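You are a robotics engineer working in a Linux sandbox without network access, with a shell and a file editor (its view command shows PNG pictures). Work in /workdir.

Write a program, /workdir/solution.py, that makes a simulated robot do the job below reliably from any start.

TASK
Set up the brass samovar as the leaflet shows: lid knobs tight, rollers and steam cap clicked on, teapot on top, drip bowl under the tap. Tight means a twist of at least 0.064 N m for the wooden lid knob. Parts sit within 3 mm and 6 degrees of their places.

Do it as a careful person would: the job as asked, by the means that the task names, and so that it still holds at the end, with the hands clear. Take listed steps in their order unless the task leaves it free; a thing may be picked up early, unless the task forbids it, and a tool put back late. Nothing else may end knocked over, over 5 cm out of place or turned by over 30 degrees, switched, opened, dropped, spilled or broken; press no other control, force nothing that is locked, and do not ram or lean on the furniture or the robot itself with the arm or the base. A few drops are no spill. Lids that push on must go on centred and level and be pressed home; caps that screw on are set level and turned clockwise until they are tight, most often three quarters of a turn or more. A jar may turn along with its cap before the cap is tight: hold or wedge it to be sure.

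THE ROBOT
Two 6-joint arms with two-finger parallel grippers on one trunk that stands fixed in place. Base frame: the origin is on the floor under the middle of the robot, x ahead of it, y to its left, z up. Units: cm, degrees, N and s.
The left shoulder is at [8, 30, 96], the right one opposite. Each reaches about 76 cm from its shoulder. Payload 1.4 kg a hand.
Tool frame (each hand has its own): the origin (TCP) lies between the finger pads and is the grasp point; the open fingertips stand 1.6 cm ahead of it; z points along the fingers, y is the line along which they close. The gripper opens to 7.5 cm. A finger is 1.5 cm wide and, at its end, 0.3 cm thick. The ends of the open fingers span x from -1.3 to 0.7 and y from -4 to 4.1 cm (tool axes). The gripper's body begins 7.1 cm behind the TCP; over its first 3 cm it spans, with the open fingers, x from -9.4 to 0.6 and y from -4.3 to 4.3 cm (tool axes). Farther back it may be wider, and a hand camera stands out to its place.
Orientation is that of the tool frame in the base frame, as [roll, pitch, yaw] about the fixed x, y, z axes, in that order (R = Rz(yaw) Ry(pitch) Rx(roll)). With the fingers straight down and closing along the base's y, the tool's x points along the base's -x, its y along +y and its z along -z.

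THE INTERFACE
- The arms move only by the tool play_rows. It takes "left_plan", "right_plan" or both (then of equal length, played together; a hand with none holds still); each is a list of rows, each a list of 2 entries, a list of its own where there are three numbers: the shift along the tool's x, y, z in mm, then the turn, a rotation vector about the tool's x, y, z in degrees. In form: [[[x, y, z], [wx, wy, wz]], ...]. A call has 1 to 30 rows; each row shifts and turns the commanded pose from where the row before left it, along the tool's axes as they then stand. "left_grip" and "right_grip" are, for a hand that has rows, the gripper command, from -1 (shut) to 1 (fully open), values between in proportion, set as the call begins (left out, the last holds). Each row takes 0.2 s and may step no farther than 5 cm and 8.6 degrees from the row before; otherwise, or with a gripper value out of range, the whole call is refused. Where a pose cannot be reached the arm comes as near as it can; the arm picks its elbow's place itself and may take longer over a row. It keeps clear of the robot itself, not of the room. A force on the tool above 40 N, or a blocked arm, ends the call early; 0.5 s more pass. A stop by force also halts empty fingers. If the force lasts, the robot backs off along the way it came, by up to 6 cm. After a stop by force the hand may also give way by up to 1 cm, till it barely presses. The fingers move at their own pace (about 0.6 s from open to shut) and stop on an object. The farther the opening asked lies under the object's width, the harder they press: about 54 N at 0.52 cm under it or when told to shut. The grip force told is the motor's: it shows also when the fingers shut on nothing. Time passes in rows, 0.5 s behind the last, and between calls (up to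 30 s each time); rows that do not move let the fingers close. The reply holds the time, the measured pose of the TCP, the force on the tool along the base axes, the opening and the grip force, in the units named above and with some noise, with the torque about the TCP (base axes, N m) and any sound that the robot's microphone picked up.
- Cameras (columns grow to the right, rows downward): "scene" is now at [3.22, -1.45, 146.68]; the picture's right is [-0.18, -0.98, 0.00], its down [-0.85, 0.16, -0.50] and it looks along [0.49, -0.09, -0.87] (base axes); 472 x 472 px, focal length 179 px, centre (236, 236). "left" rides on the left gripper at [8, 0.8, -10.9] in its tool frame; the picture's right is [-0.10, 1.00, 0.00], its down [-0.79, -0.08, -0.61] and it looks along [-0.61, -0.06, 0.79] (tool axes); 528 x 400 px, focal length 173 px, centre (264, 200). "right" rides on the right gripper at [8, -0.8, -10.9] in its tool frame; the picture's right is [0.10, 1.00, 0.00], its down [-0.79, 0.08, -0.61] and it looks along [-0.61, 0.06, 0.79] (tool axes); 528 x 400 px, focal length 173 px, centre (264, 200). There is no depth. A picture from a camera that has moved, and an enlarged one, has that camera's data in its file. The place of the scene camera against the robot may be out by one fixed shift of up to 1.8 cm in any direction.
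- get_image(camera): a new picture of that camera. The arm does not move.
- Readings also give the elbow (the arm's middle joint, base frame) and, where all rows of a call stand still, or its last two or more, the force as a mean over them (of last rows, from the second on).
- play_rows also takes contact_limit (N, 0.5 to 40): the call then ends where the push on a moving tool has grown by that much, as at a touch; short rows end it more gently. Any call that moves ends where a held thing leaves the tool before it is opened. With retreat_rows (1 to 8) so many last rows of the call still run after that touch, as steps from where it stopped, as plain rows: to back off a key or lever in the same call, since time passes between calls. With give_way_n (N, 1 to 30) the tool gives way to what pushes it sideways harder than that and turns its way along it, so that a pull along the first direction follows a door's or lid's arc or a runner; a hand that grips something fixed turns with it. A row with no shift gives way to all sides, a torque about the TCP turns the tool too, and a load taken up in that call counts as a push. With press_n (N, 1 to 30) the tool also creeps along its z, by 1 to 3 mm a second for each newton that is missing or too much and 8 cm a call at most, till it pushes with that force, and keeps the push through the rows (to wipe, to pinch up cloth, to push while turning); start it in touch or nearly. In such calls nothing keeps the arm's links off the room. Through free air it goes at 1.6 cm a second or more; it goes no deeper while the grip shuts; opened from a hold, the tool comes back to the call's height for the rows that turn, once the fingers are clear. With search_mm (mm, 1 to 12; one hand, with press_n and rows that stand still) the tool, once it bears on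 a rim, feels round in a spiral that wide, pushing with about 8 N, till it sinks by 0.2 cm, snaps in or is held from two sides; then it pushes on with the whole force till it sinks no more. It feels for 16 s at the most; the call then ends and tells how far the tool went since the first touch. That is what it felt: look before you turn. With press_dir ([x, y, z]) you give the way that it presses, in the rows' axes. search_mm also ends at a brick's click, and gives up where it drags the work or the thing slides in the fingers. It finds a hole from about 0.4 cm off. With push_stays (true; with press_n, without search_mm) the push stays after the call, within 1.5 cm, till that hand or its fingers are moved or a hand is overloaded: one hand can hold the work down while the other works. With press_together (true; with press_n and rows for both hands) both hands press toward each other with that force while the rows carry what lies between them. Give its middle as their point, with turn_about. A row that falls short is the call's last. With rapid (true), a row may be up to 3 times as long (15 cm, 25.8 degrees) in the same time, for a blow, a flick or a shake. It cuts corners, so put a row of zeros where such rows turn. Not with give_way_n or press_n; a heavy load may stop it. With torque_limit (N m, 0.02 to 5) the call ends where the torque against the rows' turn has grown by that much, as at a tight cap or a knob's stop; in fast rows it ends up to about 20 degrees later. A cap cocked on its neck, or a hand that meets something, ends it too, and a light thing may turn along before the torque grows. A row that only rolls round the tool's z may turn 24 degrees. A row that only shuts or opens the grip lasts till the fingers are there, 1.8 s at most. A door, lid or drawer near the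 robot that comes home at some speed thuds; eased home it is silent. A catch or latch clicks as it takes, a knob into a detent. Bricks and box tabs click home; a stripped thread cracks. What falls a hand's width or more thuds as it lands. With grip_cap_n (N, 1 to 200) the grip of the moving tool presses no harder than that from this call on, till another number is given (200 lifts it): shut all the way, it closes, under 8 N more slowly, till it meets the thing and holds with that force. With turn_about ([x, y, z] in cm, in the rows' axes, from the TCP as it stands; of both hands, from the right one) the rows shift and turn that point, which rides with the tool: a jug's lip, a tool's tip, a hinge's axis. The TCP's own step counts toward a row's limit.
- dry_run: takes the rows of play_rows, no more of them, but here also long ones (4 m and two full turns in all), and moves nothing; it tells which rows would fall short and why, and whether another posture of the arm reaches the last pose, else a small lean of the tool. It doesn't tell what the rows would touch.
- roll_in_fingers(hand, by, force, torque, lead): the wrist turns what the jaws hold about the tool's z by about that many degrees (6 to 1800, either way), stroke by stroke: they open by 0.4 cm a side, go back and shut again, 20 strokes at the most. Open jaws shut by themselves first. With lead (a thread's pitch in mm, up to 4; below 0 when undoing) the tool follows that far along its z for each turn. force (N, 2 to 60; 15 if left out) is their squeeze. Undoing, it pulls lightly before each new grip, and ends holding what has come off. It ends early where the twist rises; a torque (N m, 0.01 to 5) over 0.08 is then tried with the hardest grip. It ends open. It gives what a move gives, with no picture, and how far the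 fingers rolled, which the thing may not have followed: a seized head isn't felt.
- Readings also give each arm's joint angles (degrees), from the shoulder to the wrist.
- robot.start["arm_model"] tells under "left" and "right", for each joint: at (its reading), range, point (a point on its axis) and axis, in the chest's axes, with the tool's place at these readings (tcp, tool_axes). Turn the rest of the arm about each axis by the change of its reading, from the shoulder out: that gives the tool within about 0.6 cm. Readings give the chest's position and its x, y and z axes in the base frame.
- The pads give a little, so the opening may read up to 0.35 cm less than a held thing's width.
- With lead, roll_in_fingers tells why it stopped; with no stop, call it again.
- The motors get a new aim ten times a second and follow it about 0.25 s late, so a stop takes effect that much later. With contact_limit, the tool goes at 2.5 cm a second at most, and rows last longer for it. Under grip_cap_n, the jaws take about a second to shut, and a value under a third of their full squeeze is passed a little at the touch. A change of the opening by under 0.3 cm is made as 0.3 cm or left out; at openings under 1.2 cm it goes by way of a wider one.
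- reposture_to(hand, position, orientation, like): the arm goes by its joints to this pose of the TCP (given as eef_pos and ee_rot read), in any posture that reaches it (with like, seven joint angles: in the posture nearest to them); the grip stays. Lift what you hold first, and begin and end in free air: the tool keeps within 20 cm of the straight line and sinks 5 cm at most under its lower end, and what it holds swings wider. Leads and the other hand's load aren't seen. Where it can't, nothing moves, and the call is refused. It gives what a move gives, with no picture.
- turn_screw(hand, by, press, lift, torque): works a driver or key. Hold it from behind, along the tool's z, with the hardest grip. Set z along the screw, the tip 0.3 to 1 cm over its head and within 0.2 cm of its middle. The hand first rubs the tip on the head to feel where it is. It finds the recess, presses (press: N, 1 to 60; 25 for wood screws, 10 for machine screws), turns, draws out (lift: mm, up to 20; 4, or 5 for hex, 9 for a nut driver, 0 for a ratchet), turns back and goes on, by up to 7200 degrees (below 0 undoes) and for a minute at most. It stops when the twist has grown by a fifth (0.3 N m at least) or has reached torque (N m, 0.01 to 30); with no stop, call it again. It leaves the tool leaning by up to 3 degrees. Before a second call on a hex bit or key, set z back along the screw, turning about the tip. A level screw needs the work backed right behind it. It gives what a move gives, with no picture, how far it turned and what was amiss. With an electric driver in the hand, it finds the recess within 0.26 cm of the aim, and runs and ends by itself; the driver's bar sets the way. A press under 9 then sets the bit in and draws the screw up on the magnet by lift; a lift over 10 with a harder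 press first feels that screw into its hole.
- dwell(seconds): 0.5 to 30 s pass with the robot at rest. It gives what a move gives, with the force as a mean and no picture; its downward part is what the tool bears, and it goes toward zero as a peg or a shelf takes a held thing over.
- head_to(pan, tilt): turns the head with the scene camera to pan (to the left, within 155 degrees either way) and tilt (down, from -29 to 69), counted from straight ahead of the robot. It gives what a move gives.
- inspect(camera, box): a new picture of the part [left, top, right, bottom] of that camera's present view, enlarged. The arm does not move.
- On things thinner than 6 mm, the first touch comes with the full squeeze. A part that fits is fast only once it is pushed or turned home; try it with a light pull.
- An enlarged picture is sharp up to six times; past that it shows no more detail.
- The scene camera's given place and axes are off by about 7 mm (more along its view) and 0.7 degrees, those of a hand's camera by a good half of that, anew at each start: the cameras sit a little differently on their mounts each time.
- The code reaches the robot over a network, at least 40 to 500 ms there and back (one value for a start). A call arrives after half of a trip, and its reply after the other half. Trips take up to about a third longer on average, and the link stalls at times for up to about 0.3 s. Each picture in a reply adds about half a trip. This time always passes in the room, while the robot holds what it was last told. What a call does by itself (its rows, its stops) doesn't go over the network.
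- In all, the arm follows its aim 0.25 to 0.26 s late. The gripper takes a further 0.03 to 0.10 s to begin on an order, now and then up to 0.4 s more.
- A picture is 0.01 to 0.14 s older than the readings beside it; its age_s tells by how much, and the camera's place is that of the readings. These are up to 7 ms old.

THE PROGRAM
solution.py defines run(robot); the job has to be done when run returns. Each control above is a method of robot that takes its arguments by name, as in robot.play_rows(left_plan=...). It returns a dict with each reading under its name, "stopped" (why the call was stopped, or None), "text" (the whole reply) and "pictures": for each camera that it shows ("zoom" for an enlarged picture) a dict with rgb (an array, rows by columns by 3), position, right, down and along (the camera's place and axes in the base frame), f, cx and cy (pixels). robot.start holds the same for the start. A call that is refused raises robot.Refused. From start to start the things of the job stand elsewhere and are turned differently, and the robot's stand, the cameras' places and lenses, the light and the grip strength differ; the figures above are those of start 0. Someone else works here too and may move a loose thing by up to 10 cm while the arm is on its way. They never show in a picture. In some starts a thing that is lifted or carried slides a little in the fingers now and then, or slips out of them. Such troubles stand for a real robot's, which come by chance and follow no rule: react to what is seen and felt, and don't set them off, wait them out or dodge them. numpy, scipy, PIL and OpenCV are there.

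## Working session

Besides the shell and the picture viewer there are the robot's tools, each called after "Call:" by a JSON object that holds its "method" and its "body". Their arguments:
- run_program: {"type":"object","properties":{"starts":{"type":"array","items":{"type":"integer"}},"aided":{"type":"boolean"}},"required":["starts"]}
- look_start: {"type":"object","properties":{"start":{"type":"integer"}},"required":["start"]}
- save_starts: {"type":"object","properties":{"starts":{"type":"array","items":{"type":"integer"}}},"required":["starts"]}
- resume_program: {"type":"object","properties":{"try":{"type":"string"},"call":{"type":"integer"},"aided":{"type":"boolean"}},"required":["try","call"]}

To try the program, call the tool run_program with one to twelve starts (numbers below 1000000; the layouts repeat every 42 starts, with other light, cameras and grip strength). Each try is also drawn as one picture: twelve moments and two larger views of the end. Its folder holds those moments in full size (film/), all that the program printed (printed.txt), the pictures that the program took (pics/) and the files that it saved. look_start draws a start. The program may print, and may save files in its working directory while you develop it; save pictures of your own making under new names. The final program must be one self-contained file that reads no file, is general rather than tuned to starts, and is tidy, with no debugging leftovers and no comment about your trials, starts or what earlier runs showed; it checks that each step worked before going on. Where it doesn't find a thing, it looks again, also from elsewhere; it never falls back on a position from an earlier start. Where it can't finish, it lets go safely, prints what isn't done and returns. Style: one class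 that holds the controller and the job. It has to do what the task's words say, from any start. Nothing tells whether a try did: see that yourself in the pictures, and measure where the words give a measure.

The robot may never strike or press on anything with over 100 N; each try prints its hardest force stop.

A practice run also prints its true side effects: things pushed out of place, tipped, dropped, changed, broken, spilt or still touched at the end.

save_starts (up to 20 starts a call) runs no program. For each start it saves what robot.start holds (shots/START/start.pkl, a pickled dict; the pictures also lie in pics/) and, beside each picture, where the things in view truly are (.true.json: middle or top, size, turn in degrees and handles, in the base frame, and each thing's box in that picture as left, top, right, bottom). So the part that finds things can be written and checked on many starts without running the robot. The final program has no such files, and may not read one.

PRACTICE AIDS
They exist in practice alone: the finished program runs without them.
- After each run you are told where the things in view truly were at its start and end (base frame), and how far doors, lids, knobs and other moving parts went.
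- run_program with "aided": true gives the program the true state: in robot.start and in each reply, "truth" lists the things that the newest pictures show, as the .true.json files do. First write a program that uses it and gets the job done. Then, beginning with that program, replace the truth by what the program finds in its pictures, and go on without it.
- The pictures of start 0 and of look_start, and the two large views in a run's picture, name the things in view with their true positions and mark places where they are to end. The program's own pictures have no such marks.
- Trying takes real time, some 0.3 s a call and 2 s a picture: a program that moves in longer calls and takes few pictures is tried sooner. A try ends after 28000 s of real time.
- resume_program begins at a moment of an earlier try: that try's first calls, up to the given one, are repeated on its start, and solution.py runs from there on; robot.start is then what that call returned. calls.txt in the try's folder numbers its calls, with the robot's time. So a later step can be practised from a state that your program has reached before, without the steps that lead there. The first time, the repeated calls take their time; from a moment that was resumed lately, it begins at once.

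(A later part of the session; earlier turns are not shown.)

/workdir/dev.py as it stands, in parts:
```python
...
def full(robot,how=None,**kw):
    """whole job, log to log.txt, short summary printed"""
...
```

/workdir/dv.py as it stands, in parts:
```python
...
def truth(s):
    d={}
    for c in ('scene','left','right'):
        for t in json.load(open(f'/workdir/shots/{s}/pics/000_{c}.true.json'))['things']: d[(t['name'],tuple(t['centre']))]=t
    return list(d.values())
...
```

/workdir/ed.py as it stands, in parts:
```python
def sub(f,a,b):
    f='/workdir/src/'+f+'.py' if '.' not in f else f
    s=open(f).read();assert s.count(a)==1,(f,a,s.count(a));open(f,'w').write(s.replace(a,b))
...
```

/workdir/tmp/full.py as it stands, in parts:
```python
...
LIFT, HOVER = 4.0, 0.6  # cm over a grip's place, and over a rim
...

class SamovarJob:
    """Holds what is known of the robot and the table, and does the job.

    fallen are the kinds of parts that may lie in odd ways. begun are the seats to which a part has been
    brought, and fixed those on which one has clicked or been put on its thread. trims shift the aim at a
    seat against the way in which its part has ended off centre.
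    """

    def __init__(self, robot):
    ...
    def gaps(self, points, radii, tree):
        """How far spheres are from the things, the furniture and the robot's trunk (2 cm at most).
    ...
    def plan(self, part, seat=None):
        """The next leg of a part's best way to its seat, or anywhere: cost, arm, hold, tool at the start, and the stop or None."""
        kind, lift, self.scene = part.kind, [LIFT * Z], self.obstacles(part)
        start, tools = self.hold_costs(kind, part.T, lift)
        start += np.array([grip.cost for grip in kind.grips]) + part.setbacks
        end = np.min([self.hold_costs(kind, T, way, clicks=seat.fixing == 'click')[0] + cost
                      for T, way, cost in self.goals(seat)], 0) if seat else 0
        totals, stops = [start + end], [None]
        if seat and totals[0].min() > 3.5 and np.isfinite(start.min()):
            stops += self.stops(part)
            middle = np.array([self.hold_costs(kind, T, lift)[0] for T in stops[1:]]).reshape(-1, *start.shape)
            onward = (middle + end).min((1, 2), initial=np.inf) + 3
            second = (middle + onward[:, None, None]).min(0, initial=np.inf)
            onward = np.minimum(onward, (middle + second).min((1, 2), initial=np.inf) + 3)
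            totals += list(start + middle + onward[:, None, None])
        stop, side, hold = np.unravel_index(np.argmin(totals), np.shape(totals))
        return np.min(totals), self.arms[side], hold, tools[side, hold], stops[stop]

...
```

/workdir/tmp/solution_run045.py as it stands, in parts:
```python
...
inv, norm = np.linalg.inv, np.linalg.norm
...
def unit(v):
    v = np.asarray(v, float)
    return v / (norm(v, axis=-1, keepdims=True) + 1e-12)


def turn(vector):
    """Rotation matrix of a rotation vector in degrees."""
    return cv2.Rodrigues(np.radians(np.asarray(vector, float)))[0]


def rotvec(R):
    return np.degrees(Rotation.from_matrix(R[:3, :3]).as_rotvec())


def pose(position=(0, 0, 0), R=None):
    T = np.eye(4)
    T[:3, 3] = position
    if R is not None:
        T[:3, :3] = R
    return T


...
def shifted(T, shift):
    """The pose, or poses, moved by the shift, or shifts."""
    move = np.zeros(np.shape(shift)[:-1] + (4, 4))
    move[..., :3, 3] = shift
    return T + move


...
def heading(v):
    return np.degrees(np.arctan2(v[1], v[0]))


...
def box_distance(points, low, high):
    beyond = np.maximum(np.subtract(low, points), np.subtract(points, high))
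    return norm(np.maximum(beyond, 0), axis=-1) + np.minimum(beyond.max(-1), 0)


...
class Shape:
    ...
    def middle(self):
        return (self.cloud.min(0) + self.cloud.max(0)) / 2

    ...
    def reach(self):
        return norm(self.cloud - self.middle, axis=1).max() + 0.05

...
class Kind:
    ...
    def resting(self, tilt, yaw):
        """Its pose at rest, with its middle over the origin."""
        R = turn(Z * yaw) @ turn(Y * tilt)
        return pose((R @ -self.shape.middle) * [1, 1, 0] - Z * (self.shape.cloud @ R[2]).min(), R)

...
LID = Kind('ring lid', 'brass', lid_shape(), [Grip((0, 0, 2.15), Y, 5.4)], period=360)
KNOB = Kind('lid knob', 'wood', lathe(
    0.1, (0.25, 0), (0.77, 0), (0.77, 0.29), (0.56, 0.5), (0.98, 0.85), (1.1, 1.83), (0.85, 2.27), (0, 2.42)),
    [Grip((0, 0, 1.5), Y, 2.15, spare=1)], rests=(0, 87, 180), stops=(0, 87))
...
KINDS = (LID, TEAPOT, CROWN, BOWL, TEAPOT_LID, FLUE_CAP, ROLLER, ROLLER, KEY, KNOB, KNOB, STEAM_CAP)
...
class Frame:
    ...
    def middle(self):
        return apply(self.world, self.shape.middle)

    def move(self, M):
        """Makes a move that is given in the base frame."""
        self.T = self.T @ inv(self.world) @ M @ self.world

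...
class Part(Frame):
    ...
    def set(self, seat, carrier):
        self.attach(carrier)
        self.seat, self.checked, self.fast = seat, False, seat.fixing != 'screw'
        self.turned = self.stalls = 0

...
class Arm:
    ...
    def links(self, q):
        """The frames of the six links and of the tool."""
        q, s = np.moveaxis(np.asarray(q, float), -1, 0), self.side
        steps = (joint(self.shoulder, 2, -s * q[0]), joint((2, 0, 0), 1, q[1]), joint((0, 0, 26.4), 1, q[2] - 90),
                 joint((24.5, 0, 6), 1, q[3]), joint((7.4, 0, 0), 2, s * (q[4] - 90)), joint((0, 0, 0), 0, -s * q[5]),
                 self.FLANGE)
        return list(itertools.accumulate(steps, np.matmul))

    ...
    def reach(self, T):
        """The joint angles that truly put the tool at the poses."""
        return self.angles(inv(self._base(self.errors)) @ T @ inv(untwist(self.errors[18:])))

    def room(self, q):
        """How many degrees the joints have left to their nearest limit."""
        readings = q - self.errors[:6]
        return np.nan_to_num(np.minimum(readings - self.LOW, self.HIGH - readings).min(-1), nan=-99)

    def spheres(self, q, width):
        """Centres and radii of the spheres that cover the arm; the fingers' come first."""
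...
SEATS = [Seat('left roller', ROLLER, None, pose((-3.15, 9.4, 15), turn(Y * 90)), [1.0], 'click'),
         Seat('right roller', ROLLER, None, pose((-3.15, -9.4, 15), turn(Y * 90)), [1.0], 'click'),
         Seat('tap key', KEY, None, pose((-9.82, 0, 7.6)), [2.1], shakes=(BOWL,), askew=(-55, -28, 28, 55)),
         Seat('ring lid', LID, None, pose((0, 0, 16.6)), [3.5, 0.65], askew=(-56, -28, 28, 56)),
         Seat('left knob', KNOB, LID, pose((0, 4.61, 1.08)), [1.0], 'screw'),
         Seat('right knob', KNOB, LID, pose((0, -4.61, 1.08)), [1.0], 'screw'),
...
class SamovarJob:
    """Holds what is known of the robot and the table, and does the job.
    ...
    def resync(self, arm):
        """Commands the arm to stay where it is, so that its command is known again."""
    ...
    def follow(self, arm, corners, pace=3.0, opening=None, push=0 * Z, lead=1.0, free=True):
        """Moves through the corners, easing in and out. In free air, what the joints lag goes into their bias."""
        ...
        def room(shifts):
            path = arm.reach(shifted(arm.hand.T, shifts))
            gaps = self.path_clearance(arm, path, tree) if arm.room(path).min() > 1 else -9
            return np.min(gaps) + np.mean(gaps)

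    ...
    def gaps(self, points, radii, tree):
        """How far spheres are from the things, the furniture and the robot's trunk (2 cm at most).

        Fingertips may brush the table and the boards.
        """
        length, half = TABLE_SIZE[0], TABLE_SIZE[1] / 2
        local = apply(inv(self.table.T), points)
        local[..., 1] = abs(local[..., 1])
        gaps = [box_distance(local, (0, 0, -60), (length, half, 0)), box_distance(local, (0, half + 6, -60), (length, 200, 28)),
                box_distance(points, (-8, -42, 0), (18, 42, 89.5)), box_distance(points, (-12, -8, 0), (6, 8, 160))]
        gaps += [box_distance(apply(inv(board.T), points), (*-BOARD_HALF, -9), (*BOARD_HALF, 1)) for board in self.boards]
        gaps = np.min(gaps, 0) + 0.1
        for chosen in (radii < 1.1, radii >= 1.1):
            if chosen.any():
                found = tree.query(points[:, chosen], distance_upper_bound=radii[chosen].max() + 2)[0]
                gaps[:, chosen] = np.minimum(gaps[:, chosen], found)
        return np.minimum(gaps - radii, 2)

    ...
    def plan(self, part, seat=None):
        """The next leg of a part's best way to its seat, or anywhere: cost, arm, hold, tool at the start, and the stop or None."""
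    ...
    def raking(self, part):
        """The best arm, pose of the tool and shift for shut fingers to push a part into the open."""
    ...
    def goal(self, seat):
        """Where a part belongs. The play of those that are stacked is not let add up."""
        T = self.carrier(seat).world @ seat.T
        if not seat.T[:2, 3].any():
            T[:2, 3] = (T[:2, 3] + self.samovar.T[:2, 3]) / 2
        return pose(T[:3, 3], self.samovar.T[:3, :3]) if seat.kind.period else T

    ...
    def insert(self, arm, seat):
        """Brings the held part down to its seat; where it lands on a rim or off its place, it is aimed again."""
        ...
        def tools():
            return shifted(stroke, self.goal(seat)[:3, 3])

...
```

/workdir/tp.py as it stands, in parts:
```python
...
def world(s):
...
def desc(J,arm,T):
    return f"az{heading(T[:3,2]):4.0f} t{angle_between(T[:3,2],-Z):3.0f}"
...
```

View /workdir/tmp/b.png

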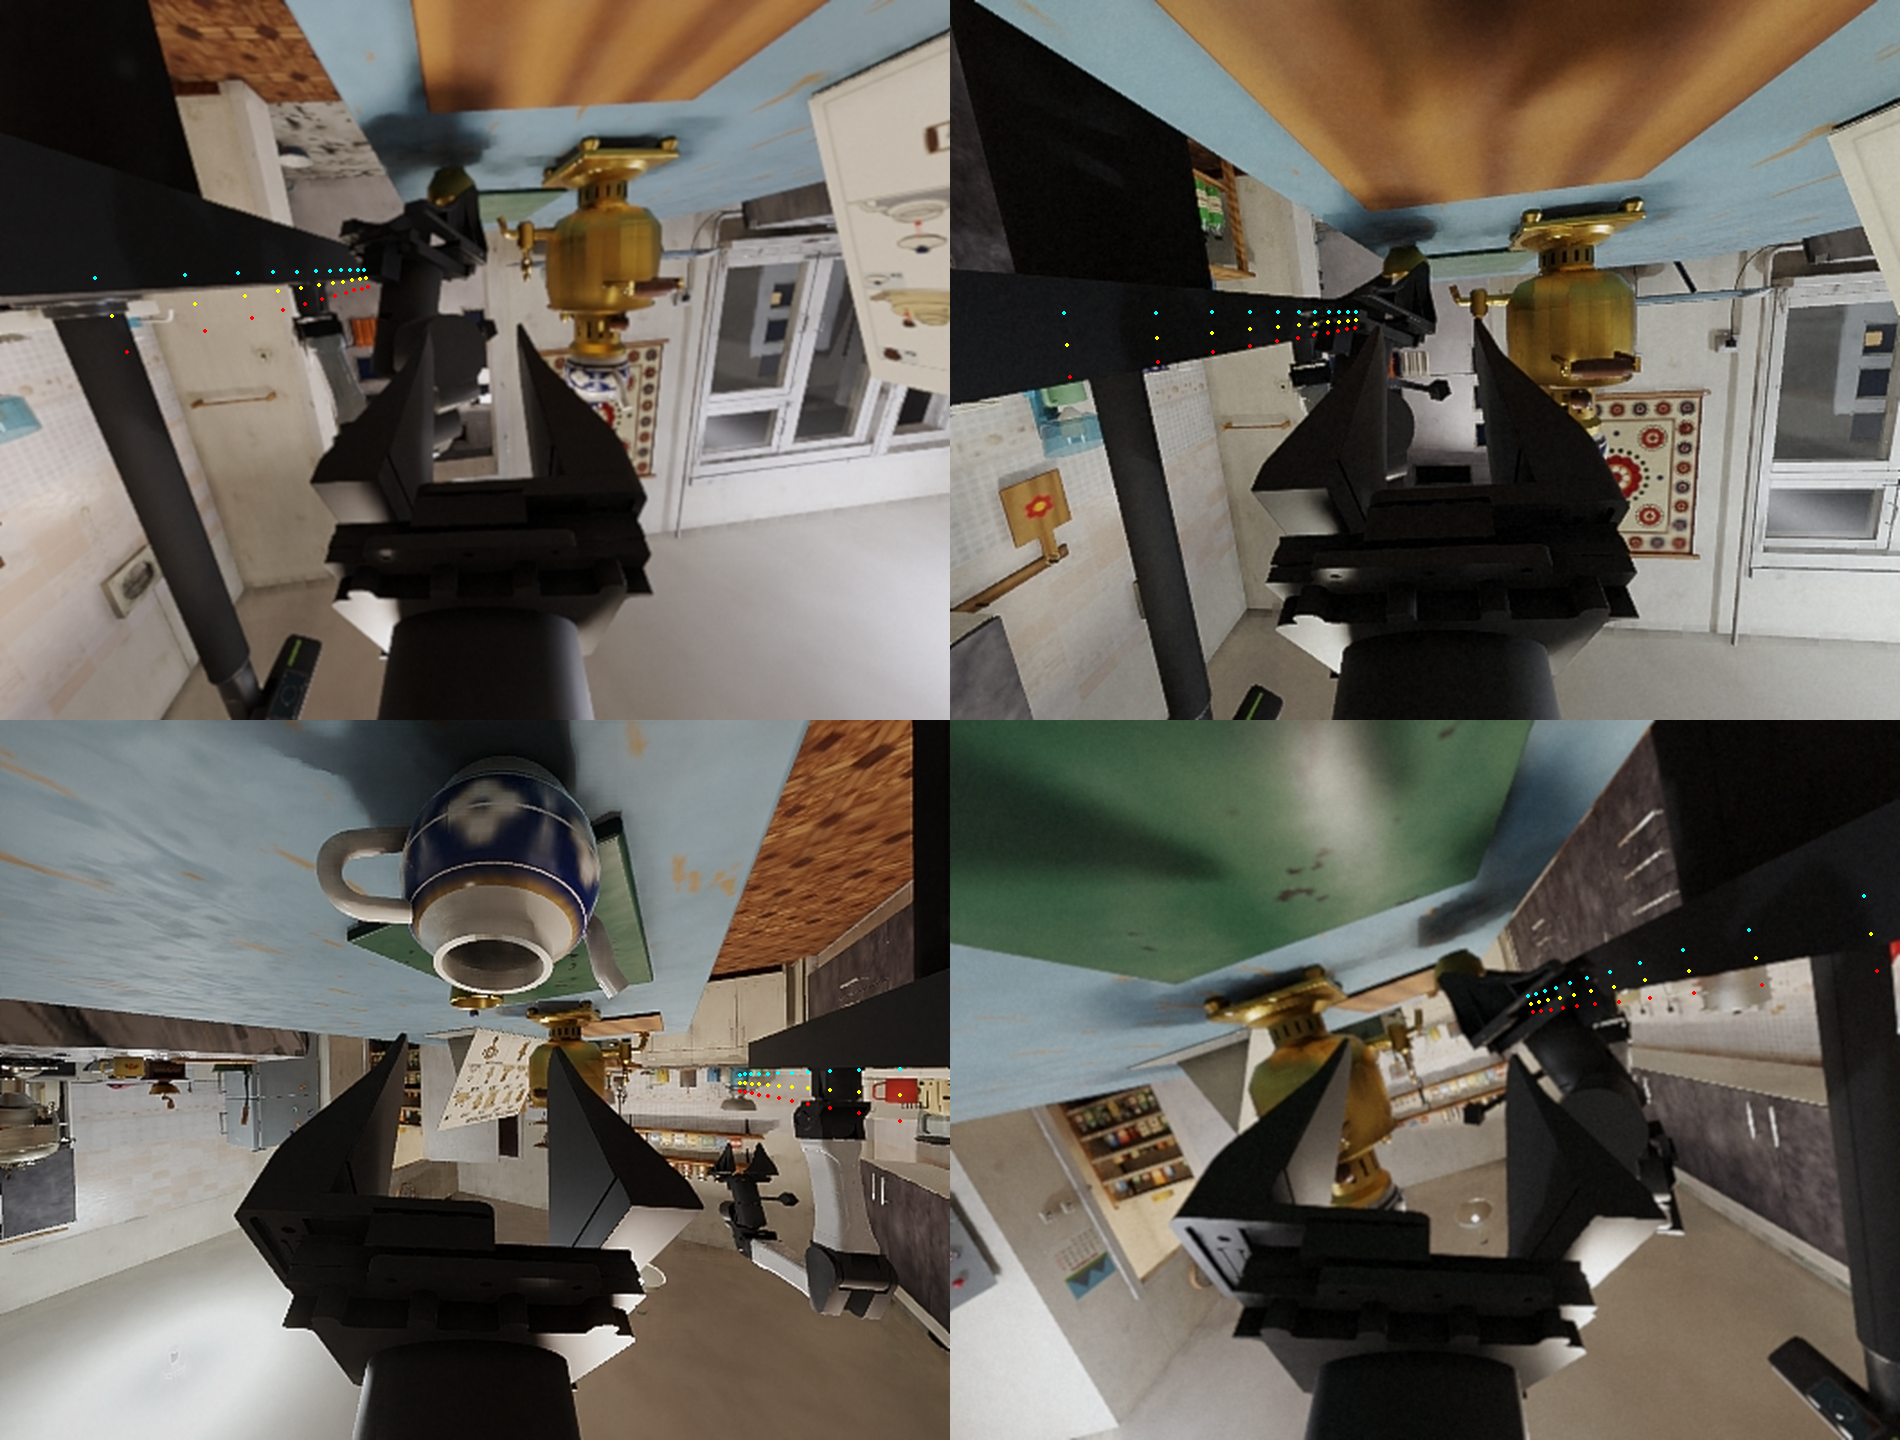

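```bash
cd /workdir; cp -r src tmp/src_run045; cat ed.py; sed -n 1,40p dv.py; cat > t21.py <<'E'
from tp import *
J=world(21)
print([(p.kind.name,p.middle.round(1)) for p in J.parts if p.kind is KNOB],J.table.T[:3,3])
lid=[p for p in J.parts if p.kind is LID][0];lid.T=J.goal(SEATS[3]);lid.set(SEATS[3],J.samovar)
p=min([p for p in J.parts if p.kind is KNOB],key=lambda p:p.middle[0])
for tilt in (0,87,180):
  for yaw in ((0,) if tilt!=87 else (0,60,120,180,240,300)):
    out=''
    for x,y in ((18.7,37.4),(18.7,30),(18.7,20),(18.7,5),(20.5,30),(18.7,48)):
        p.T=shifted(KNOB.resting(tilt,yaw),[x,y,74]);cost,arm,hold,tool,stop=J.plan(p)
        out+=f' | {arm.name[0]} {cost:.1f} {desc(J,arm,tool)}' if cost<1e3 else ' | none'
    print(tilt,yaw,out,flush=True)
E
python3 t21.py; python3 - <<'E'
from ed import *
sub('i_plan',"box_distance(points, (-8, -42, 0), (18, 42, 89.5)), box_distance(points, (-12, -8, 0), (6, 8, 160))]","box_distance(points, (-8, -42, 82), (18, 42, 89.5)), box_distance(points, (-12, -8, 0), (6, 8, 160))]")
E
python3 t21.py
```

```text
def sub(f,a,b):
    f='/workdir/src/'+f+'.py' if '.' not in f else f
    s=open(f).read();assert s.count(a)==1,(f,a,s.count(a));open(f,'w').write(s.replace(a,b))
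def between(f,a,b,new):
    f='/workdir/src/'+f+'.py' if '.' not in f else f
    s=open(f).read();i=s.index(a);j=s.index(b,i) if b else len(s);open(f,'w').write(s[:i]+new+s[j:])
"""dev helpers on top of src/*"""
import glob,pickle,os,sys,time
def _load(files):
    for f in files: exec(compile(open(f).read(),f,'exec'),globals())
open('/workdir/tmp/full.py','w').write(''.join(open(f).read() for f in sorted(glob.glob('/workdir/src/*.py')))) if os.getcwd()=='/workdir' else 0
_load(['/workdir/tmp/full.py'])
np.set_printoptions(precision=2,suppress=True,linewidth=170)
from PIL import Image,ImageDraw
def campose(p):
    U,_,Vt=np.linalg.svd(np.c_[p['right'],p['down'],p['along']]);return pose(p['position'],U@Vt)
def overlay(pic,scale=1.5,label='',flip=False,things=None):
    im=cv2.resize(pic.rgb,None,fx=scale,fy=scale,interpolation=cv2.INTER_CUBIC)
    for t in (things or pic.things):
        _,px,n,_,o=pic.edges(t)
        for p,k in zip(px,o):
            cv2.circle(im,tuple(np.round(((p+.5)*scale-.5)*16).astype(int)),14,(0,255,0) if k else (255,0,255),-1,cv2.LINE_AA,4)
    if flip: im=np.ascontiguousarray(im[::-1,::-1])
    cv2.putText(im,label,(3,14),0,.45,(255,255,0),1,cv2.LINE_AA)
    return im
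def sheet(ims,cols,out='/workdir/tmp/a.png'):
    w=max(i.shape[1] for i in ims);h=max(i.shape[0] for i in ims);cols=min(cols,len(ims))
    M=np.zeros((h*((len(ims)+cols-1)//cols),w*cols,3),np.uint8)
    for k,i in enumerate(ims): M[(k//cols)*h:(k//cols)*h+i.shape[0],(k%cols)*w:(k%cols)*w+i.shape[1]]=i
    Image.fromarray(M).save(out)
def ortho(pic,origin,eu,ev,ur,vr,px=700,step=1.0,label=''):
    """picture resampled on the plane origin+u*eu+v*ev with a grid"""
    s=px/max(ur[1]-ur[0],vr[1]-vr[0]);u=np.arange(ur[0],ur[1],1/s);v=np.arange(vr[1],vr[0],-1/s)
    P=np.asarray(origin)+u[None,:,None]*np.asarray(eu)+v[:,None,None]*np.asarray(ev)
    im=cv2.remap(pic.rgb,pic.project(P)[0].astype(np.float32),None,cv2.INTER_CUBIC);g=im.copy()
    for a in np.arange(np.ceil(ur[0]/step),ur[1]/step)*step:
        x=int(round((a-ur[0])*s));cv2.line(g,(x,0),(x,im.shape[0]),(0,255,255));cv2.putText(im,f'{a:g}',(x+1,im.shape[0]-3),0,.35,(0,255,0));cv2.putText(g,f'{a:g}',(x+1,im.shape[0]-3),0,.35,(0,255,0))
    for a in np.arange(np.ceil(vr[0]/step),vr[1]/step)*step:
        y=int(round((vr[1]-a)*s));cv2.line(g,(0,y),(im.shape[1],y),(0,255,255));cv2.putText(im,f'{a:g}',(1,y-1),0,.35,(0,255,0));cv2.putText(g,f'{a:g}',(1,y-1),0,.35,(0,255,0))
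    im=cv2.addWeighted(im,.7,g,.3,0);cv2.putText(im,label,(30,14),0,.45,(255,255,0),1,cv2.LINE_AA)
    return im
def plot(series,w=300,h=260,label=''):
    im=np.full((h,w,3),255,np.uint8);A=np.vstack([np.c_[x,y] for x,y in series]);lo,hi=A.min(0),A.max(0);sp=np.maximum(hi-lo,1e-6)
    for (x,y),c in zip(series,[(200,0,0),(0,0,200),(0,150,0),(0,0,0),(200,0,200),(0,160,160)]*3):
        P=((np.c_[x,y]-lo)/sp*[w-20,-(h-40)]+[10,h-10]).astype(np.int32);cv2.polylines(im,[P],False,c,1,cv2.LINE_AA)
        for p in P: cv2.circle(im,tuple(int(v) for v in p),2,c,-1)
[('lid knob', array([46.8, 42.2, 75.2])), ('lid knob', array([18.7, 37.4, 75.2]))] [17.5 -3.3 74. ]
0 0  | none | none | l 2.5 az 180 t 38 | none | l 0.4 az 135 t 30 | l 0.0 az-165 t  7
87 0  | none | none | none | none | none | l 0.0 az 180 t 12
87 60  | none | none | none | none | l 1.2 az-155 t 24 | none
87 120  | none | none | none | none | l 0.9 az 159 t 23 | l 0.1 az 120 t 11
87 180  | none | none | none | none | none | l 0.0 az 180 t 18
87 240  | none | none | none | none | l 1.0 az-159 t 23 | none
87 300  | none | none | none | none | l 0.9 az 155 t 24 | l 0.0 az 120 t  4
180 0  | none | none | none | none | l 1.2 az 135 t 30 | l 0.0 az-165 t  7
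[('lid knob', array([46.8, 42.2, 75.2])), ('lid knob', array([18.7, 37.4, 75.2]))] [17.5 -3.3 74. ]
0 0  | l 2.3 az-150 t 38 | l 2.2 az 135 t 38 | l 1.9 az 180 t 38 | none | l 0.4 az 135 t 30 | l 0.0 az-165 t  7
87 0  | none | none | none | none | none | l 0.0 az 180 t 12
87 60  | l 2.4 az-140 t 37 | none | none | none | l 1.2 az-155 t 24 | none
87 120  | none | none | none | none | l 0.9 az 159 t 23 | l 0.1 az 120 t 11
87 180  | none | none | none | none | none | l 0.0 az 180 t 18
87 240  | none | none | none | none | l 1.0 az-159 t 23 | none
87 300  | none | none | none | none | l 0.9 az 155 t 24 | l 0.0 az 120 t  4
180 0  | none | none | none | none | l 1.2 az 135 t 30 | l 0.0 az-165 t  7
```

```bash
cd /workdir; cat > t21b.py <<'E'
from tp import *
def job(a):
    kind,tilt,yaw=a;kind=KINDS[kind]
    J=world(21)
    p=min([p for p in J.parts if p.kind is kind],key=lambda p:p.middle[0]);out=''
    for x,y in ((0,37.4),(0,30),(0,20),(0,5),(0,-15),(1.8,30)):
        p.T=shifted(kind.resting(tilt,yaw),[17.5+x+max(.6*kind.shape.reach,1.2),y,74]);o=''
        for n in range(4):
            if np.isfinite(J.plan(p)[0]):o+='.';break
            try: arm,tool,push=J.raking(p);p.move(pose(4*unit(push)));o+=f'r{heading(push):.0f}'
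            except Failed:o+='X';break
        out+=' | '+o
    return kind.name,tilt,yaw,out
if __name__=='__main__':
    from multiprocessing import Pool
    for r in Pool(2).imap(job,[(9,0,0),(9,87,0),(9,87,120),(9,87,180),(9,87,300),(8,99,0),(8,99,90),(8,99,200),(4,0,0),(11,0,0),(6,90,0),(6,90,90)]):print(*r,flush=True)
E
OMP_NUM_THREADS=1 python3 t21b.py; python3 - <<'E'
from dv import *
for s in range(20):
    tr=truth(s);b=[t for t in tr if 'cutting' in t['name']]
    print(s,b[0]['centre'][0] if b else None,min((round(t['centre'][0],1),t['name']) for t in tr),end='; ')
E
```

```text
lid knob 0 0  | . | r-90r-90r-90r108 | r90r90r-117r108 | X | X | .
lid knob 87 0  | r-81r90r-99r-99 | r-72r72. | r-81r-81r-72r-90 | X | X | r-81.
lid knob 87 120  | r-90r-108r108. | r-99r99X | r-90r-117X | X | X | .
lid knob 87 180  | r-99r99X | r-90r-108r-99r-99 | r99r-99r81r-72 | X | X | r90r81r-90r108
lid knob 87 300  | r-81. | r-72. | r-90r90r-108r-126 | X | X | .
tap key 99 0  | . | r-90r81r-90r99 | r-90r-90r-63r-99 | X | X | r-153r-90r-99r-90
tap key 99 90  | X | r-108r-99X | r-63r-171r-90X | X | X | r-99r-81r-135r90
tap key 99 200  | X | r-81r-81r90r-108 | r-99r-108r90r117 | r-90X | X | r126r-99r-90r-72
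teapot lid 0 0  | . | . | . | . | . | .
steam cap 0 0  | X | r-90r81r108r54 | r81r90r-108r72 | X | X | .
handle roller 90 0  | r108. | r-90r72. | r-99r-90r-81r-90 | r-90X | X | .
handle roller 90 90  | X | r126X | r-99r108X | X | r99X | .
0 48.5 (35.8, 'wooden lid knob'); 1 47.8 (35.7, 'little teapot lid'); 2 47.8 (36.1, 'wooden lid knob'); 3 33.5 (24.0, 'brass tap key'); 4 38.5 (30.1, 'wooden lid knob'); 5 48.5 (36.0, 'wooden lid knob'); 6 42.4 (32.2, 'little teapot lid'); 7 33.7 (20.6, 'little teapot lid'); 8 43.0 (28.9, 'wooden lid knob'); 9 38.5 (24.3, 'wooden lid knob'); 10 48.5 (35.9, 'wooden lid knob'); 11 53.5 (39.2, 'wooden lid knob'); 12 47.6 (33.9, 'wooden lid knob'); 13 48.5 (35.9, 'little teapot lid'); 14 43.5 (35.0, 'brass tap key'); 15 53.1 (38.7, 'wooden lid knob'); 16 33.5 (20.0, 'wooden lid knob'); 17 48.6 (38.7, 'wooden lid knob'); 18 43.5 (30.5, 'brass tap key'); 19 48.5 (35.3, 'brass tap key'); 
```

```bash
cd /workdir; cat > t21c.py <<'E'
from tp import *
import dv,tp,inspect,re
src=open('tmp/full.py').read()
def variant(front,lift):
    g={};s=src.replace("(18, 42, 89.5)",f"({front}, 42, 89.5)").replace("kind, lift, self.scene = part.kind, [LIFT * Z]",f"kind, lift, self.scene = part.kind, [np.array({lift})]")
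    exec(s,g);return g['SamovarJob']
def job(a):
    C=variant(*a);out=''
    J=world(21);J.gaps=C.gaps.__get__(J);J.plan=C.plan.__get__(J)
    for k,tilt in ((9,0),(9,87),(8,99),(11,0),(6,90)):
        kind=KINDS[k];p=min([p for p in J.parts if p.kind is kind],key=lambda p:p.middle[0]);T=p.T;ok=[]
        for x in (0,1.5,3):
            n=0
            for y in (37,30,20,-25,-35):
                for yaw in ((0,) if tilt==0 else range(0,360,60)):
                    p.T=shifted(kind.resting(tilt,yaw),[17.5+x+max(.6*kind.shape.reach,1.2),y,74]);n+=np.isfinite(J.plan(p)[0])
            ok.append(round(n/(5 if tilt==0 else 30),2))
        p.T=T;out+=f' {kind.name[-4:]}{tilt} {ok}'
    return a,out
if __name__=='__main__':
    from multiprocessing import Pool
    for r in Pool(2).imap(job,[(18,[0,0,4.]),(18,[0,0,2.]),(18,[2.5,0,3.]),(17,[0,0,4.]),(17,[2.5,0,3.]),(16.3,[0,0,4.])]):print(*r,flush=True)
E
OMP_NUM_THREADS=1 python3 t21c.py | sed 's/np.float64//g'
```

```text
(18, [0, 0, 4.0])  knob0 [(0.2), (0.4), (0.6)] knob87 [(0.03), (0.4), (0.17)]  key99 [(0.1), (0.03), (0.1)]  cap0 [(0.0), (0.2), (0.0)] ller90 [(0.0), (0.33), (0.0)]
(18, [0, 0, 2.0])  knob0 [(0.2), (0.4), (0.6)] knob87 [(0.13), (0.4), (0.17)]  key99 [(0.1), (0.03), (0.1)]  cap0 [(0.0), (0.2), (0.0)] ller90 [(0.0), (0.33), (0.0)]
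(18, [2.5, 0, 3.0])  knob0 [(0.0), (0.4), (0.6)] knob87 [(0.1), (0.4), (0.17)]  key99 [(0.1), (0.03), (0.07)]  cap0 [(0.0), (0.2), (0.0)] ller90 [(0.0), (0.33), (0.0)]
(17, [0, 0, 4.0])  knob0 [(0.6), (0.6), (0.8)] knob87 [(0.4), (0.43), (0.23)]  key99 [(0.37), (0.23), (0.2)]  cap0 [(0.2), (0.4), (0.6)] ller90 [(0.2), (0.33), (0.0)]
(17, [2.5, 0, 3.0])  knob0 [(0.4), (0.6), (0.8)] knob87 [(0.4), (0.43), (0.23)]  key99 [(0.3), (0.2), (0.2)]  cap0 [(0.0), (0.4), (0.6)] ller90 [(0.2), (0.33), (0.0)]
(16.3, [0, 0, 4.0])  knob0 [(0.6), (0.6), (1.0)] knob87 [(0.4), (0.43), (0.33)]  key99 [(0.37), (0.33), (0.2)]  cap0 [(0.6), (0.6), (0.8)] ller90 [(0.4), (0.33), (0.0)]
```

```bash
cd /workdir; cat dev.py | head -120; cat > solution.py <<'E'
import sys;sys.path.insert(0,'/workdir')
from dv import *
def run(robot):
    J=SamovarJob(robot);arm=J.arms[0];R=np.random.default_rng(1);J.resync(arm)
    T0=pose((32,34,90),turn(Y*180));J.follow(arm,[arm.reach(T0)],4,3.2);J.resync(arm)
    n=0;f=open('dry.txt','w')
    while n<70:
        az,t=R.uniform(110,250),R.uniform(5,55)
        T=pose((R.uniform(17.5,22),R.uniform(12,42),R.uniform(76,81)),turn(Z*az)@turn(Y*(180-t))@turn(Z*R.uniform(0,360)))
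        q=arm.reach(T);q2=arm.reach(shifted(T,5*X))
        if min(arm.room(q),arm.room(q2))<8 or abs(q-q2).max()>25:continue
        P,r=arm.spheres(q[None],3.2);g=box_distance(P,(-8,-42,83.3),(16,42,89.3))[0]-r
        if not -.5<g.min()<3.5:continue
        n+=1;tools=arm.links(np.vstack([np.linspace(arm.command,q2,8),q]))[6]
        rows=[[(10*M[:3,3]).tolist(),rotvec(M).tolist()] for M in inv(tools[:-1])@tools[1:]]
        try: text=robot.dry_run(left_plan=rows)['text']
        except robot.Refused as e: text='REF '+str(e)
        print(f'{g.min():.2f} sphere {g.argmin()-len(r)} q {q.round()} :: {text[:330]!r}',file=f,flush=True)
E
```

```text
"""dev harness: logs calls, pictures and checkpoints; loaded by solution.py while developing"""
import sys;sys.path.insert(0,'/workdir')
from dv import *
import dv,traceback,io
class Spy:
    def __init__(s,robot,n=0): s.r=robot;s.n=n;s.start=robot.start;s.Refused=robot.Refused;s.truth=None
    def __getattr__(s,k):
        f=getattr(s.r,k)
        def g(**kw):
            s.n+=1;r=f(**kw);s.last=r
            if 'truth' in r: s.truth=r['truth']
            return r
        return g
class Pk(pickle.Pickler):
    def persistent_id(s,o):
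        for k in ('SAMOVAR','CUTTING_BOARD','GREEN_BOARD','TABLE','LEAFLET','PALM','FOREARM','WRIST'):
            if o is getattr(dv,k):return k
        if isinstance(o,Kind):return f'KINDS[{KINDS.index(o)}]'
        if isinstance(o,Seat):return f'SEATS[{SEATS.index(o)}]'
        if isinstance(o,Grip):return [f'KINDS[{i}].grips[{k.grips.index(o)}]' for i,k in enumerate(KINDS) if o in k.grips][0]
        if isinstance(o,Shape):return ([f'KINDS[{i}].shape' for i,k in enumerate(KINDS) if k.shape is o]+[f'FINGERS[{i}]' for i in(0,1) if FINGERS[i] is o])[0]
class Un(pickle.Unpickler):
    def persistent_load(s,k): return eval(k,vars(dv))
def dump(o,f): Pk(open(f,'wb')).dump(o)
def load(f): return Un(open(f,'rb')).load()
class DevJob(SamovarJob):
    loud=False
    def __init__(s,robot):
        super().__init__(Spy(robot));s.log=[];s.notes=[]
    def play(s,arm,commands,opening=None,**o):
        r0=arm.readings.copy()
        try: super().play(arm,commands,opening,**o)
        finally:
            r=s.reply;h=arm.name
            s.log.append(dict(n=s.robot.n,h=h,r0=r0,r=arm.readings.copy(),c=arm.command.copy(),push=norm(arm.push),bias=arm.bias.copy(),held=arm.held and arm.held.kind.name,F=r[h+'_contact_force'],M=r[h+'_torque'],t=r['time_s'],w=arm.width,raw=np.delete(r[h+'_joint angles'],2),chest=r['chest position']))
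    def state(s): return {k:v for k,v in s.__dict__.items() if k not in('robot','log','scene','reply','lastobs','only','limit','ntr')}
    def checkpoint(s,tag):
        s.take(s.robot.dwell(seconds=0.5));dump((s.state(),s.robot.start),f'ck_{s.robot.n:04d}.pk');print(f'CK {s.robot.n} {tag} t={s.reply["time_s"]:.0f} cpu={time.process_time():.0f}')
    def restore(s,d,n):
        st,start=load(f'/workdir/runs/{d}/ck_{n:04d}.pk');s.__dict__.update(st);[setattr(a,'push',0*Z) for a in s.arms];s.take(s.robot.start);s.robot.start=start;s.robot.n=n
    def show(s,pics,tag):
        if not pics: return
        ims=[overlay(p,min(1.2,640/p.size[0]),f'{s.robot.n} {tag}',p.camera is not s.head) for p in pics]
        sheet(ims,3,f'v{s.robot.n:04d}_{tag}.jpg')
    def done(s): pickle.dump(s.log,open('log.pk','wb'))
    def sight(s,arm,part):
        T=part.middle
        p=super().sight(arm,part);s.show([p],'sight');print(f'  {s.robot.n} sight {p.score(part):.2f} moved',part.middle-T,s.tr(part)[-22:]) if s.loud or norm(part.middle-T)>.25 else 0;return p
    def check_hold(s,arm):
        T=arm.held.T.copy();v=super().check_hold(arm);s.show([v],'hold');r=rotvec(arm.held.T@inv(T));(s.loud or v.support(arm.held)[0]<.35 or norm(r)>5) and print(f'  {s.robot.n} hold {v.support(arm.held)[0]:.2f} w{arm.width}',apply(arm.held.T,arm.grasp.middle)-Z*arm.grasp.depth,r.round(1));return v
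    def watch(s,arm,seat):
        o=s.seat_offset(arm.held,seat);P=super().watch(arm,seat);s.show(P,'watch')
        s.loud and dump((s.state(),[pack(q) for q in P]),f'w_{s.robot.n:04d}.pk')
        (s.loud or norm(s.seat_offset(arm.held,seat)-o)>.25 or min(p.support(arm.held)[0] for p in P)<.25) and print(f'  {s.robot.n} watch',[round(p.support(arm.held)[0],2) for p in P],s.seat_offset(arm.held,seat),'d',round(norm(s.seat_offset(arm.held,seat)-o),2),'tilt',s.misfit(arm.held,seat)[2].round(1),s.tr(arm.held)[-22:]);return P
    def tr(s,part):
        T=s.robot.truth
        if not T:return ''
        T=T['things'] if isinstance(T,dict) else T
        S=[t for t in T if 'charcoal' in t['name']];c=[t for t in T if NAMES.get(t['name']) is part.kind]
        if S:s.S=upright(S[0]['centre'],S[0]['yaw']+90)@pose((3.4,0,-10.3))
        if not c or not hasattr(s,'S'):return ''
        m=apply(inv(s.samovar.T),part.middle);t=min(c,key=lambda t:norm(apply(inv(s.S),t['centre'])-m))
        return f"true {apply(inv(s.S),t['centre'])} y{t['yaw']:.0f} t{t['tilt']} err {(m-apply(inv(s.S),t['centre'])).round(1)}"
    def feel(s,arm,seat,tag=''):
        r=s.reply;print(f'  {s.robot.n} {tag}',s.seat_offset(arm.held,seat),'tilt',s.misfit(arm.held,seat)[2].round(1))
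    def take(s,r):
        if r.get('heard'):print(f'  {s.robot.n} HEARD',r['heard'],[round(norm(a.push),1) for a in s.arms])
        super().take(r)
    def pick(s,arm,part,hold,tool):
        g=part.kind.grips[hold];print(f'  {s.robot.n} pick',part.kind.name,arm.name,'tilt',round(angle_between(tool[:3,2],-Z)),'grip',g.width,g.depth,'at',part.middle.round(),'t',round(angle_between(part.T[:3,2],Z)));return super().pick(arm,part,hold,tool)
    def put_down(s,arm,stop=None):
        p=arm.held;super().put_down(arm,stop);print(f'  {s.robot.n} put down','planned' if stop is not None else 'easy',p.middle.round(1),'t',round(angle_between(p.T[:3,2],Z)))
    def rake(s,part):
        print(f'  {s.robot.n} rake',part.kind.name,part.middle.round(1),s.tr(part));super().rake(part);print(f'  {s.robot.n} raked to',part.middle.round(1),s.tr(part))
    def examine(s,part):
        try: P=super().examine(part);s.show(P,'examine');return P
        except Failed: print(f'  {s.robot.n} examine failed at',part.middle.round(1));raise
    def enter(s,arm,seat,rim,stray):
        ok=super().enter(arm,seat,rim,stray);(s.loud or not ok) and s.feel(arm,seat,f'enter {rim} {ok}');return ok
    def bed(s,arm,seat):
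        ok=super().bed(arm,seat);s.feel(arm,seat,f'bed {ok}');return ok
    def turn_home(s,part):
        a=s.misturn(part);super().turn_home(part);print(f'  {s.robot.n} turned home {part.kind.name} from {a:.1f}')
    def sits(s,part,slack):
        ok=super().sits(part,slack);P=s.lastobs;seat=part.seat;s.show(P,'sits');print(f'  {s.robot.n} sits {part.kind.name} {ok}',[round(p.support(part)[0],2) for p in P],s.seat_offset(part,seat),f'tilt {s.misfit(part,seat)[2]:.1f} turn {s.misturn(part):.1f}',s.tr(part));return ok
    def centred(s,part,slack):
        ok=super().centred(part,slack);print(f'  {s.robot.n} centred {part.kind.name} {ok}',s.seat_offset(part,part.seat),f'turn {s.misturn(part):.1f}',s.tr(part));return ok
    def observe(s,P,*a,**k):
        s.lastobs=P;return super().observe(P,*a,**k)
    def track_samovar(s):
        T=s.samovar.T;super().track_samovar();d=twist(inv(T)@s.samovar.T)[[0,1,5]]
        if norm(d*[1,1,.1])>.12 or s.loud: s.tr(s.parts[0]);print(f'  {s.robot.n} samovar moved',d,'err',twist(inv(s.S)@s.samovar.T)[[0,1,5]] if hasattr(s,'S') else '')
    def holds_fast(s,arm):
        r=super().holds_fast(arm);print(f'  {s.robot.n} pull {r}');return r
    def present(s,arm,seat):
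        super().present(arm,seat);print(f'  {s.robot.n} present',seat.name,arm.name,'tilt',round(angle_between(arm.hand.T[:3,2],-Z)),'in hand',apply(arm.held.T,arm.grasp.middle)-Z*arm.grasp.depth)
    def lid_turn(s,lid):
        r=super().lid_turn(lid);abs(r)>5 and print(f'  {s.robot.n} lid turn {r:.1f}',s.tr(lid));return r
    def twirl(s,arm,knob,tools,firm):
        step,drag=super().twirl(arm,knob,tools,firm);firm and print(f'  {s.robot.n} stroke {5*step} turned {knob.turned} drag {drag:.2f}');return step,drag
    def tighten(s,knob):
        s.sc=knob;s.drags=[]
        try: super().tighten(knob)
        finally:
            s.sc=None;print(f'  {s.robot.n} tighten turned {knob.turned} fast {knob.fast}');open('screw.txt','a').write('\n'.join(s.drags)+'\n')
    sc=None
    def drive(s,arm,*a,**k):
        r=super().drive(arm,*a,**k)
        if s.sc and s.sc.seat:
            d=apply(arm.hand.T,Z*TURNING.depth)-s.goal(s.sc.seat)[:3,3]
            s.drags.append(f"{s.robot.n} w{arm.width:.2f} {d} az{heading(arm.hand.T[:3,2]):4.0f} Mz {s.reply[arm.name+'_torque'][2]} T{s.sc.turned} "+s.tr(s.sc)[:32]+str(getattr(s,'S',np.eye(4))[:2,3]))
        return r
    def do_step(s,seat):
        super().do_step(seat);s.checkpoint(seat.name)
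    def begin(s):
        super().begin();s.loosely()
    def loosely(s):
        print(f'  {s.robot.n} loose:',' '.join(f'{p.kind.name.split()[-1]}({p.middle[0]:.0f},{p.middle[1]:.0f},t{angle_between(p.T[:3,2],Z):.0f})' for p in s.parts if not p.parent))
    def recover(s,seat):
        s.show([s.picture(None,s.samovar.middle,35)],'trouble');n=len(s.parts);super().recover(seat);n<12 and s.loosely()
```

Call:
{"method": "run_program", "body": {"starts": [21], "aided": true}}

```text
start 21: the program ran to its end; ended at 26 s after 73 calls; force stops 0; side effects: none; picture: runs/047_start21/film.png
truly, at the start (base frame, cm): brass charcoal samovar middle [35.9, -3.0, 84.3], turned -95.0 degrees; brass ring lid middle [35.0, 18.3, 76.2], turned 20.0 degrees; brass tap key middle [33.8, 41.5, 77.0], turned -54.0 degrees; flue cap middle [41.0, -20.8, 76.2], turned 140.0 degrees; brass crown middle [28.5, -28.9, 78.0], turned 180.0 degrees; little blue teapot middle [25.6, -44.4, 78.5], turned 94.0 degrees; little teapot lid middle [20.3, -25.9, 75.4], turned -97.0 degrees; brass drip bowl middle [38.3, -32.4, 76.5], turned -178.0 degrees; wooden lid knob middle [46.8, 42.2, 75.2], turned -89.0 degrees; wooden handle roller middle [28.7, 29.7, 75.8], turned 90.0 degrees; wooden lid knob middle [18.7, 37.4, 75.2], turned 169.0 degrees; wooden handle roller middle [38.5, 29.7, 75.8], turned 90.0 degrees; small steam cap middle [35.3, -18.7, 75.7], turned 180.0 degrees; striped cutting board middle [33.5, 24.5, 75.3], turned 0.0 degrees; dark green enamel board middle [33.5, -30.5, 74.5], turned 180.0 degrees; samovar leaflet middle [65.2, 28.2, 87.3], turned -105.0 degrees
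truly, at the end (base frame, cm): brass charcoal samovar middle [35.9, -3.0, 84.3], turned -95.0 degrees; brass ring lid middle [35.0, 18.3, 76.2], turned 20.0 degrees; brass tap key middle [33.8, 41.5, 77.0], turned -54.0 degrees; flue cap middle [41.0, -20.8, 76.2], turned 140.0 degrees; brass crown middle [28.5, -28.9, 78.0], turned 180.0 degrees; little blue teapot middle [25.6, -44.4, 78.5], turned 94.0 degrees; little teapot lid middle [20.3, -25.9, 75.4], turned -97.0 degrees; brass drip bowl middle [38.3, -32.4, 76.5], turned -178.0 degrees; wooden lid knob middle [46.8, 42.2, 75.2], turned -89.0 degrees; wooden handle roller middle [28.7, 29.7, 75.8], turned 90.0 degrees; wooden lid knob middle [18.7, 37.4, 75.2], turned 169.0 degrees; wooden handle roller middle [38.5, 29.7, 75.8], turned 90.0 degrees; small steam cap middle [35.3, -18.7, 75.7], turned 180.0 degrees; striped cutting board middle [33.5, 24.5, 75.3], turned 0.0 degrees; dark green enamel board middle [33.5, -30.5, 74.5], turned 180.0 degrees; samovar leaflet middle [65.2, 28.2, 87.3], turned -105.0 degrees
```

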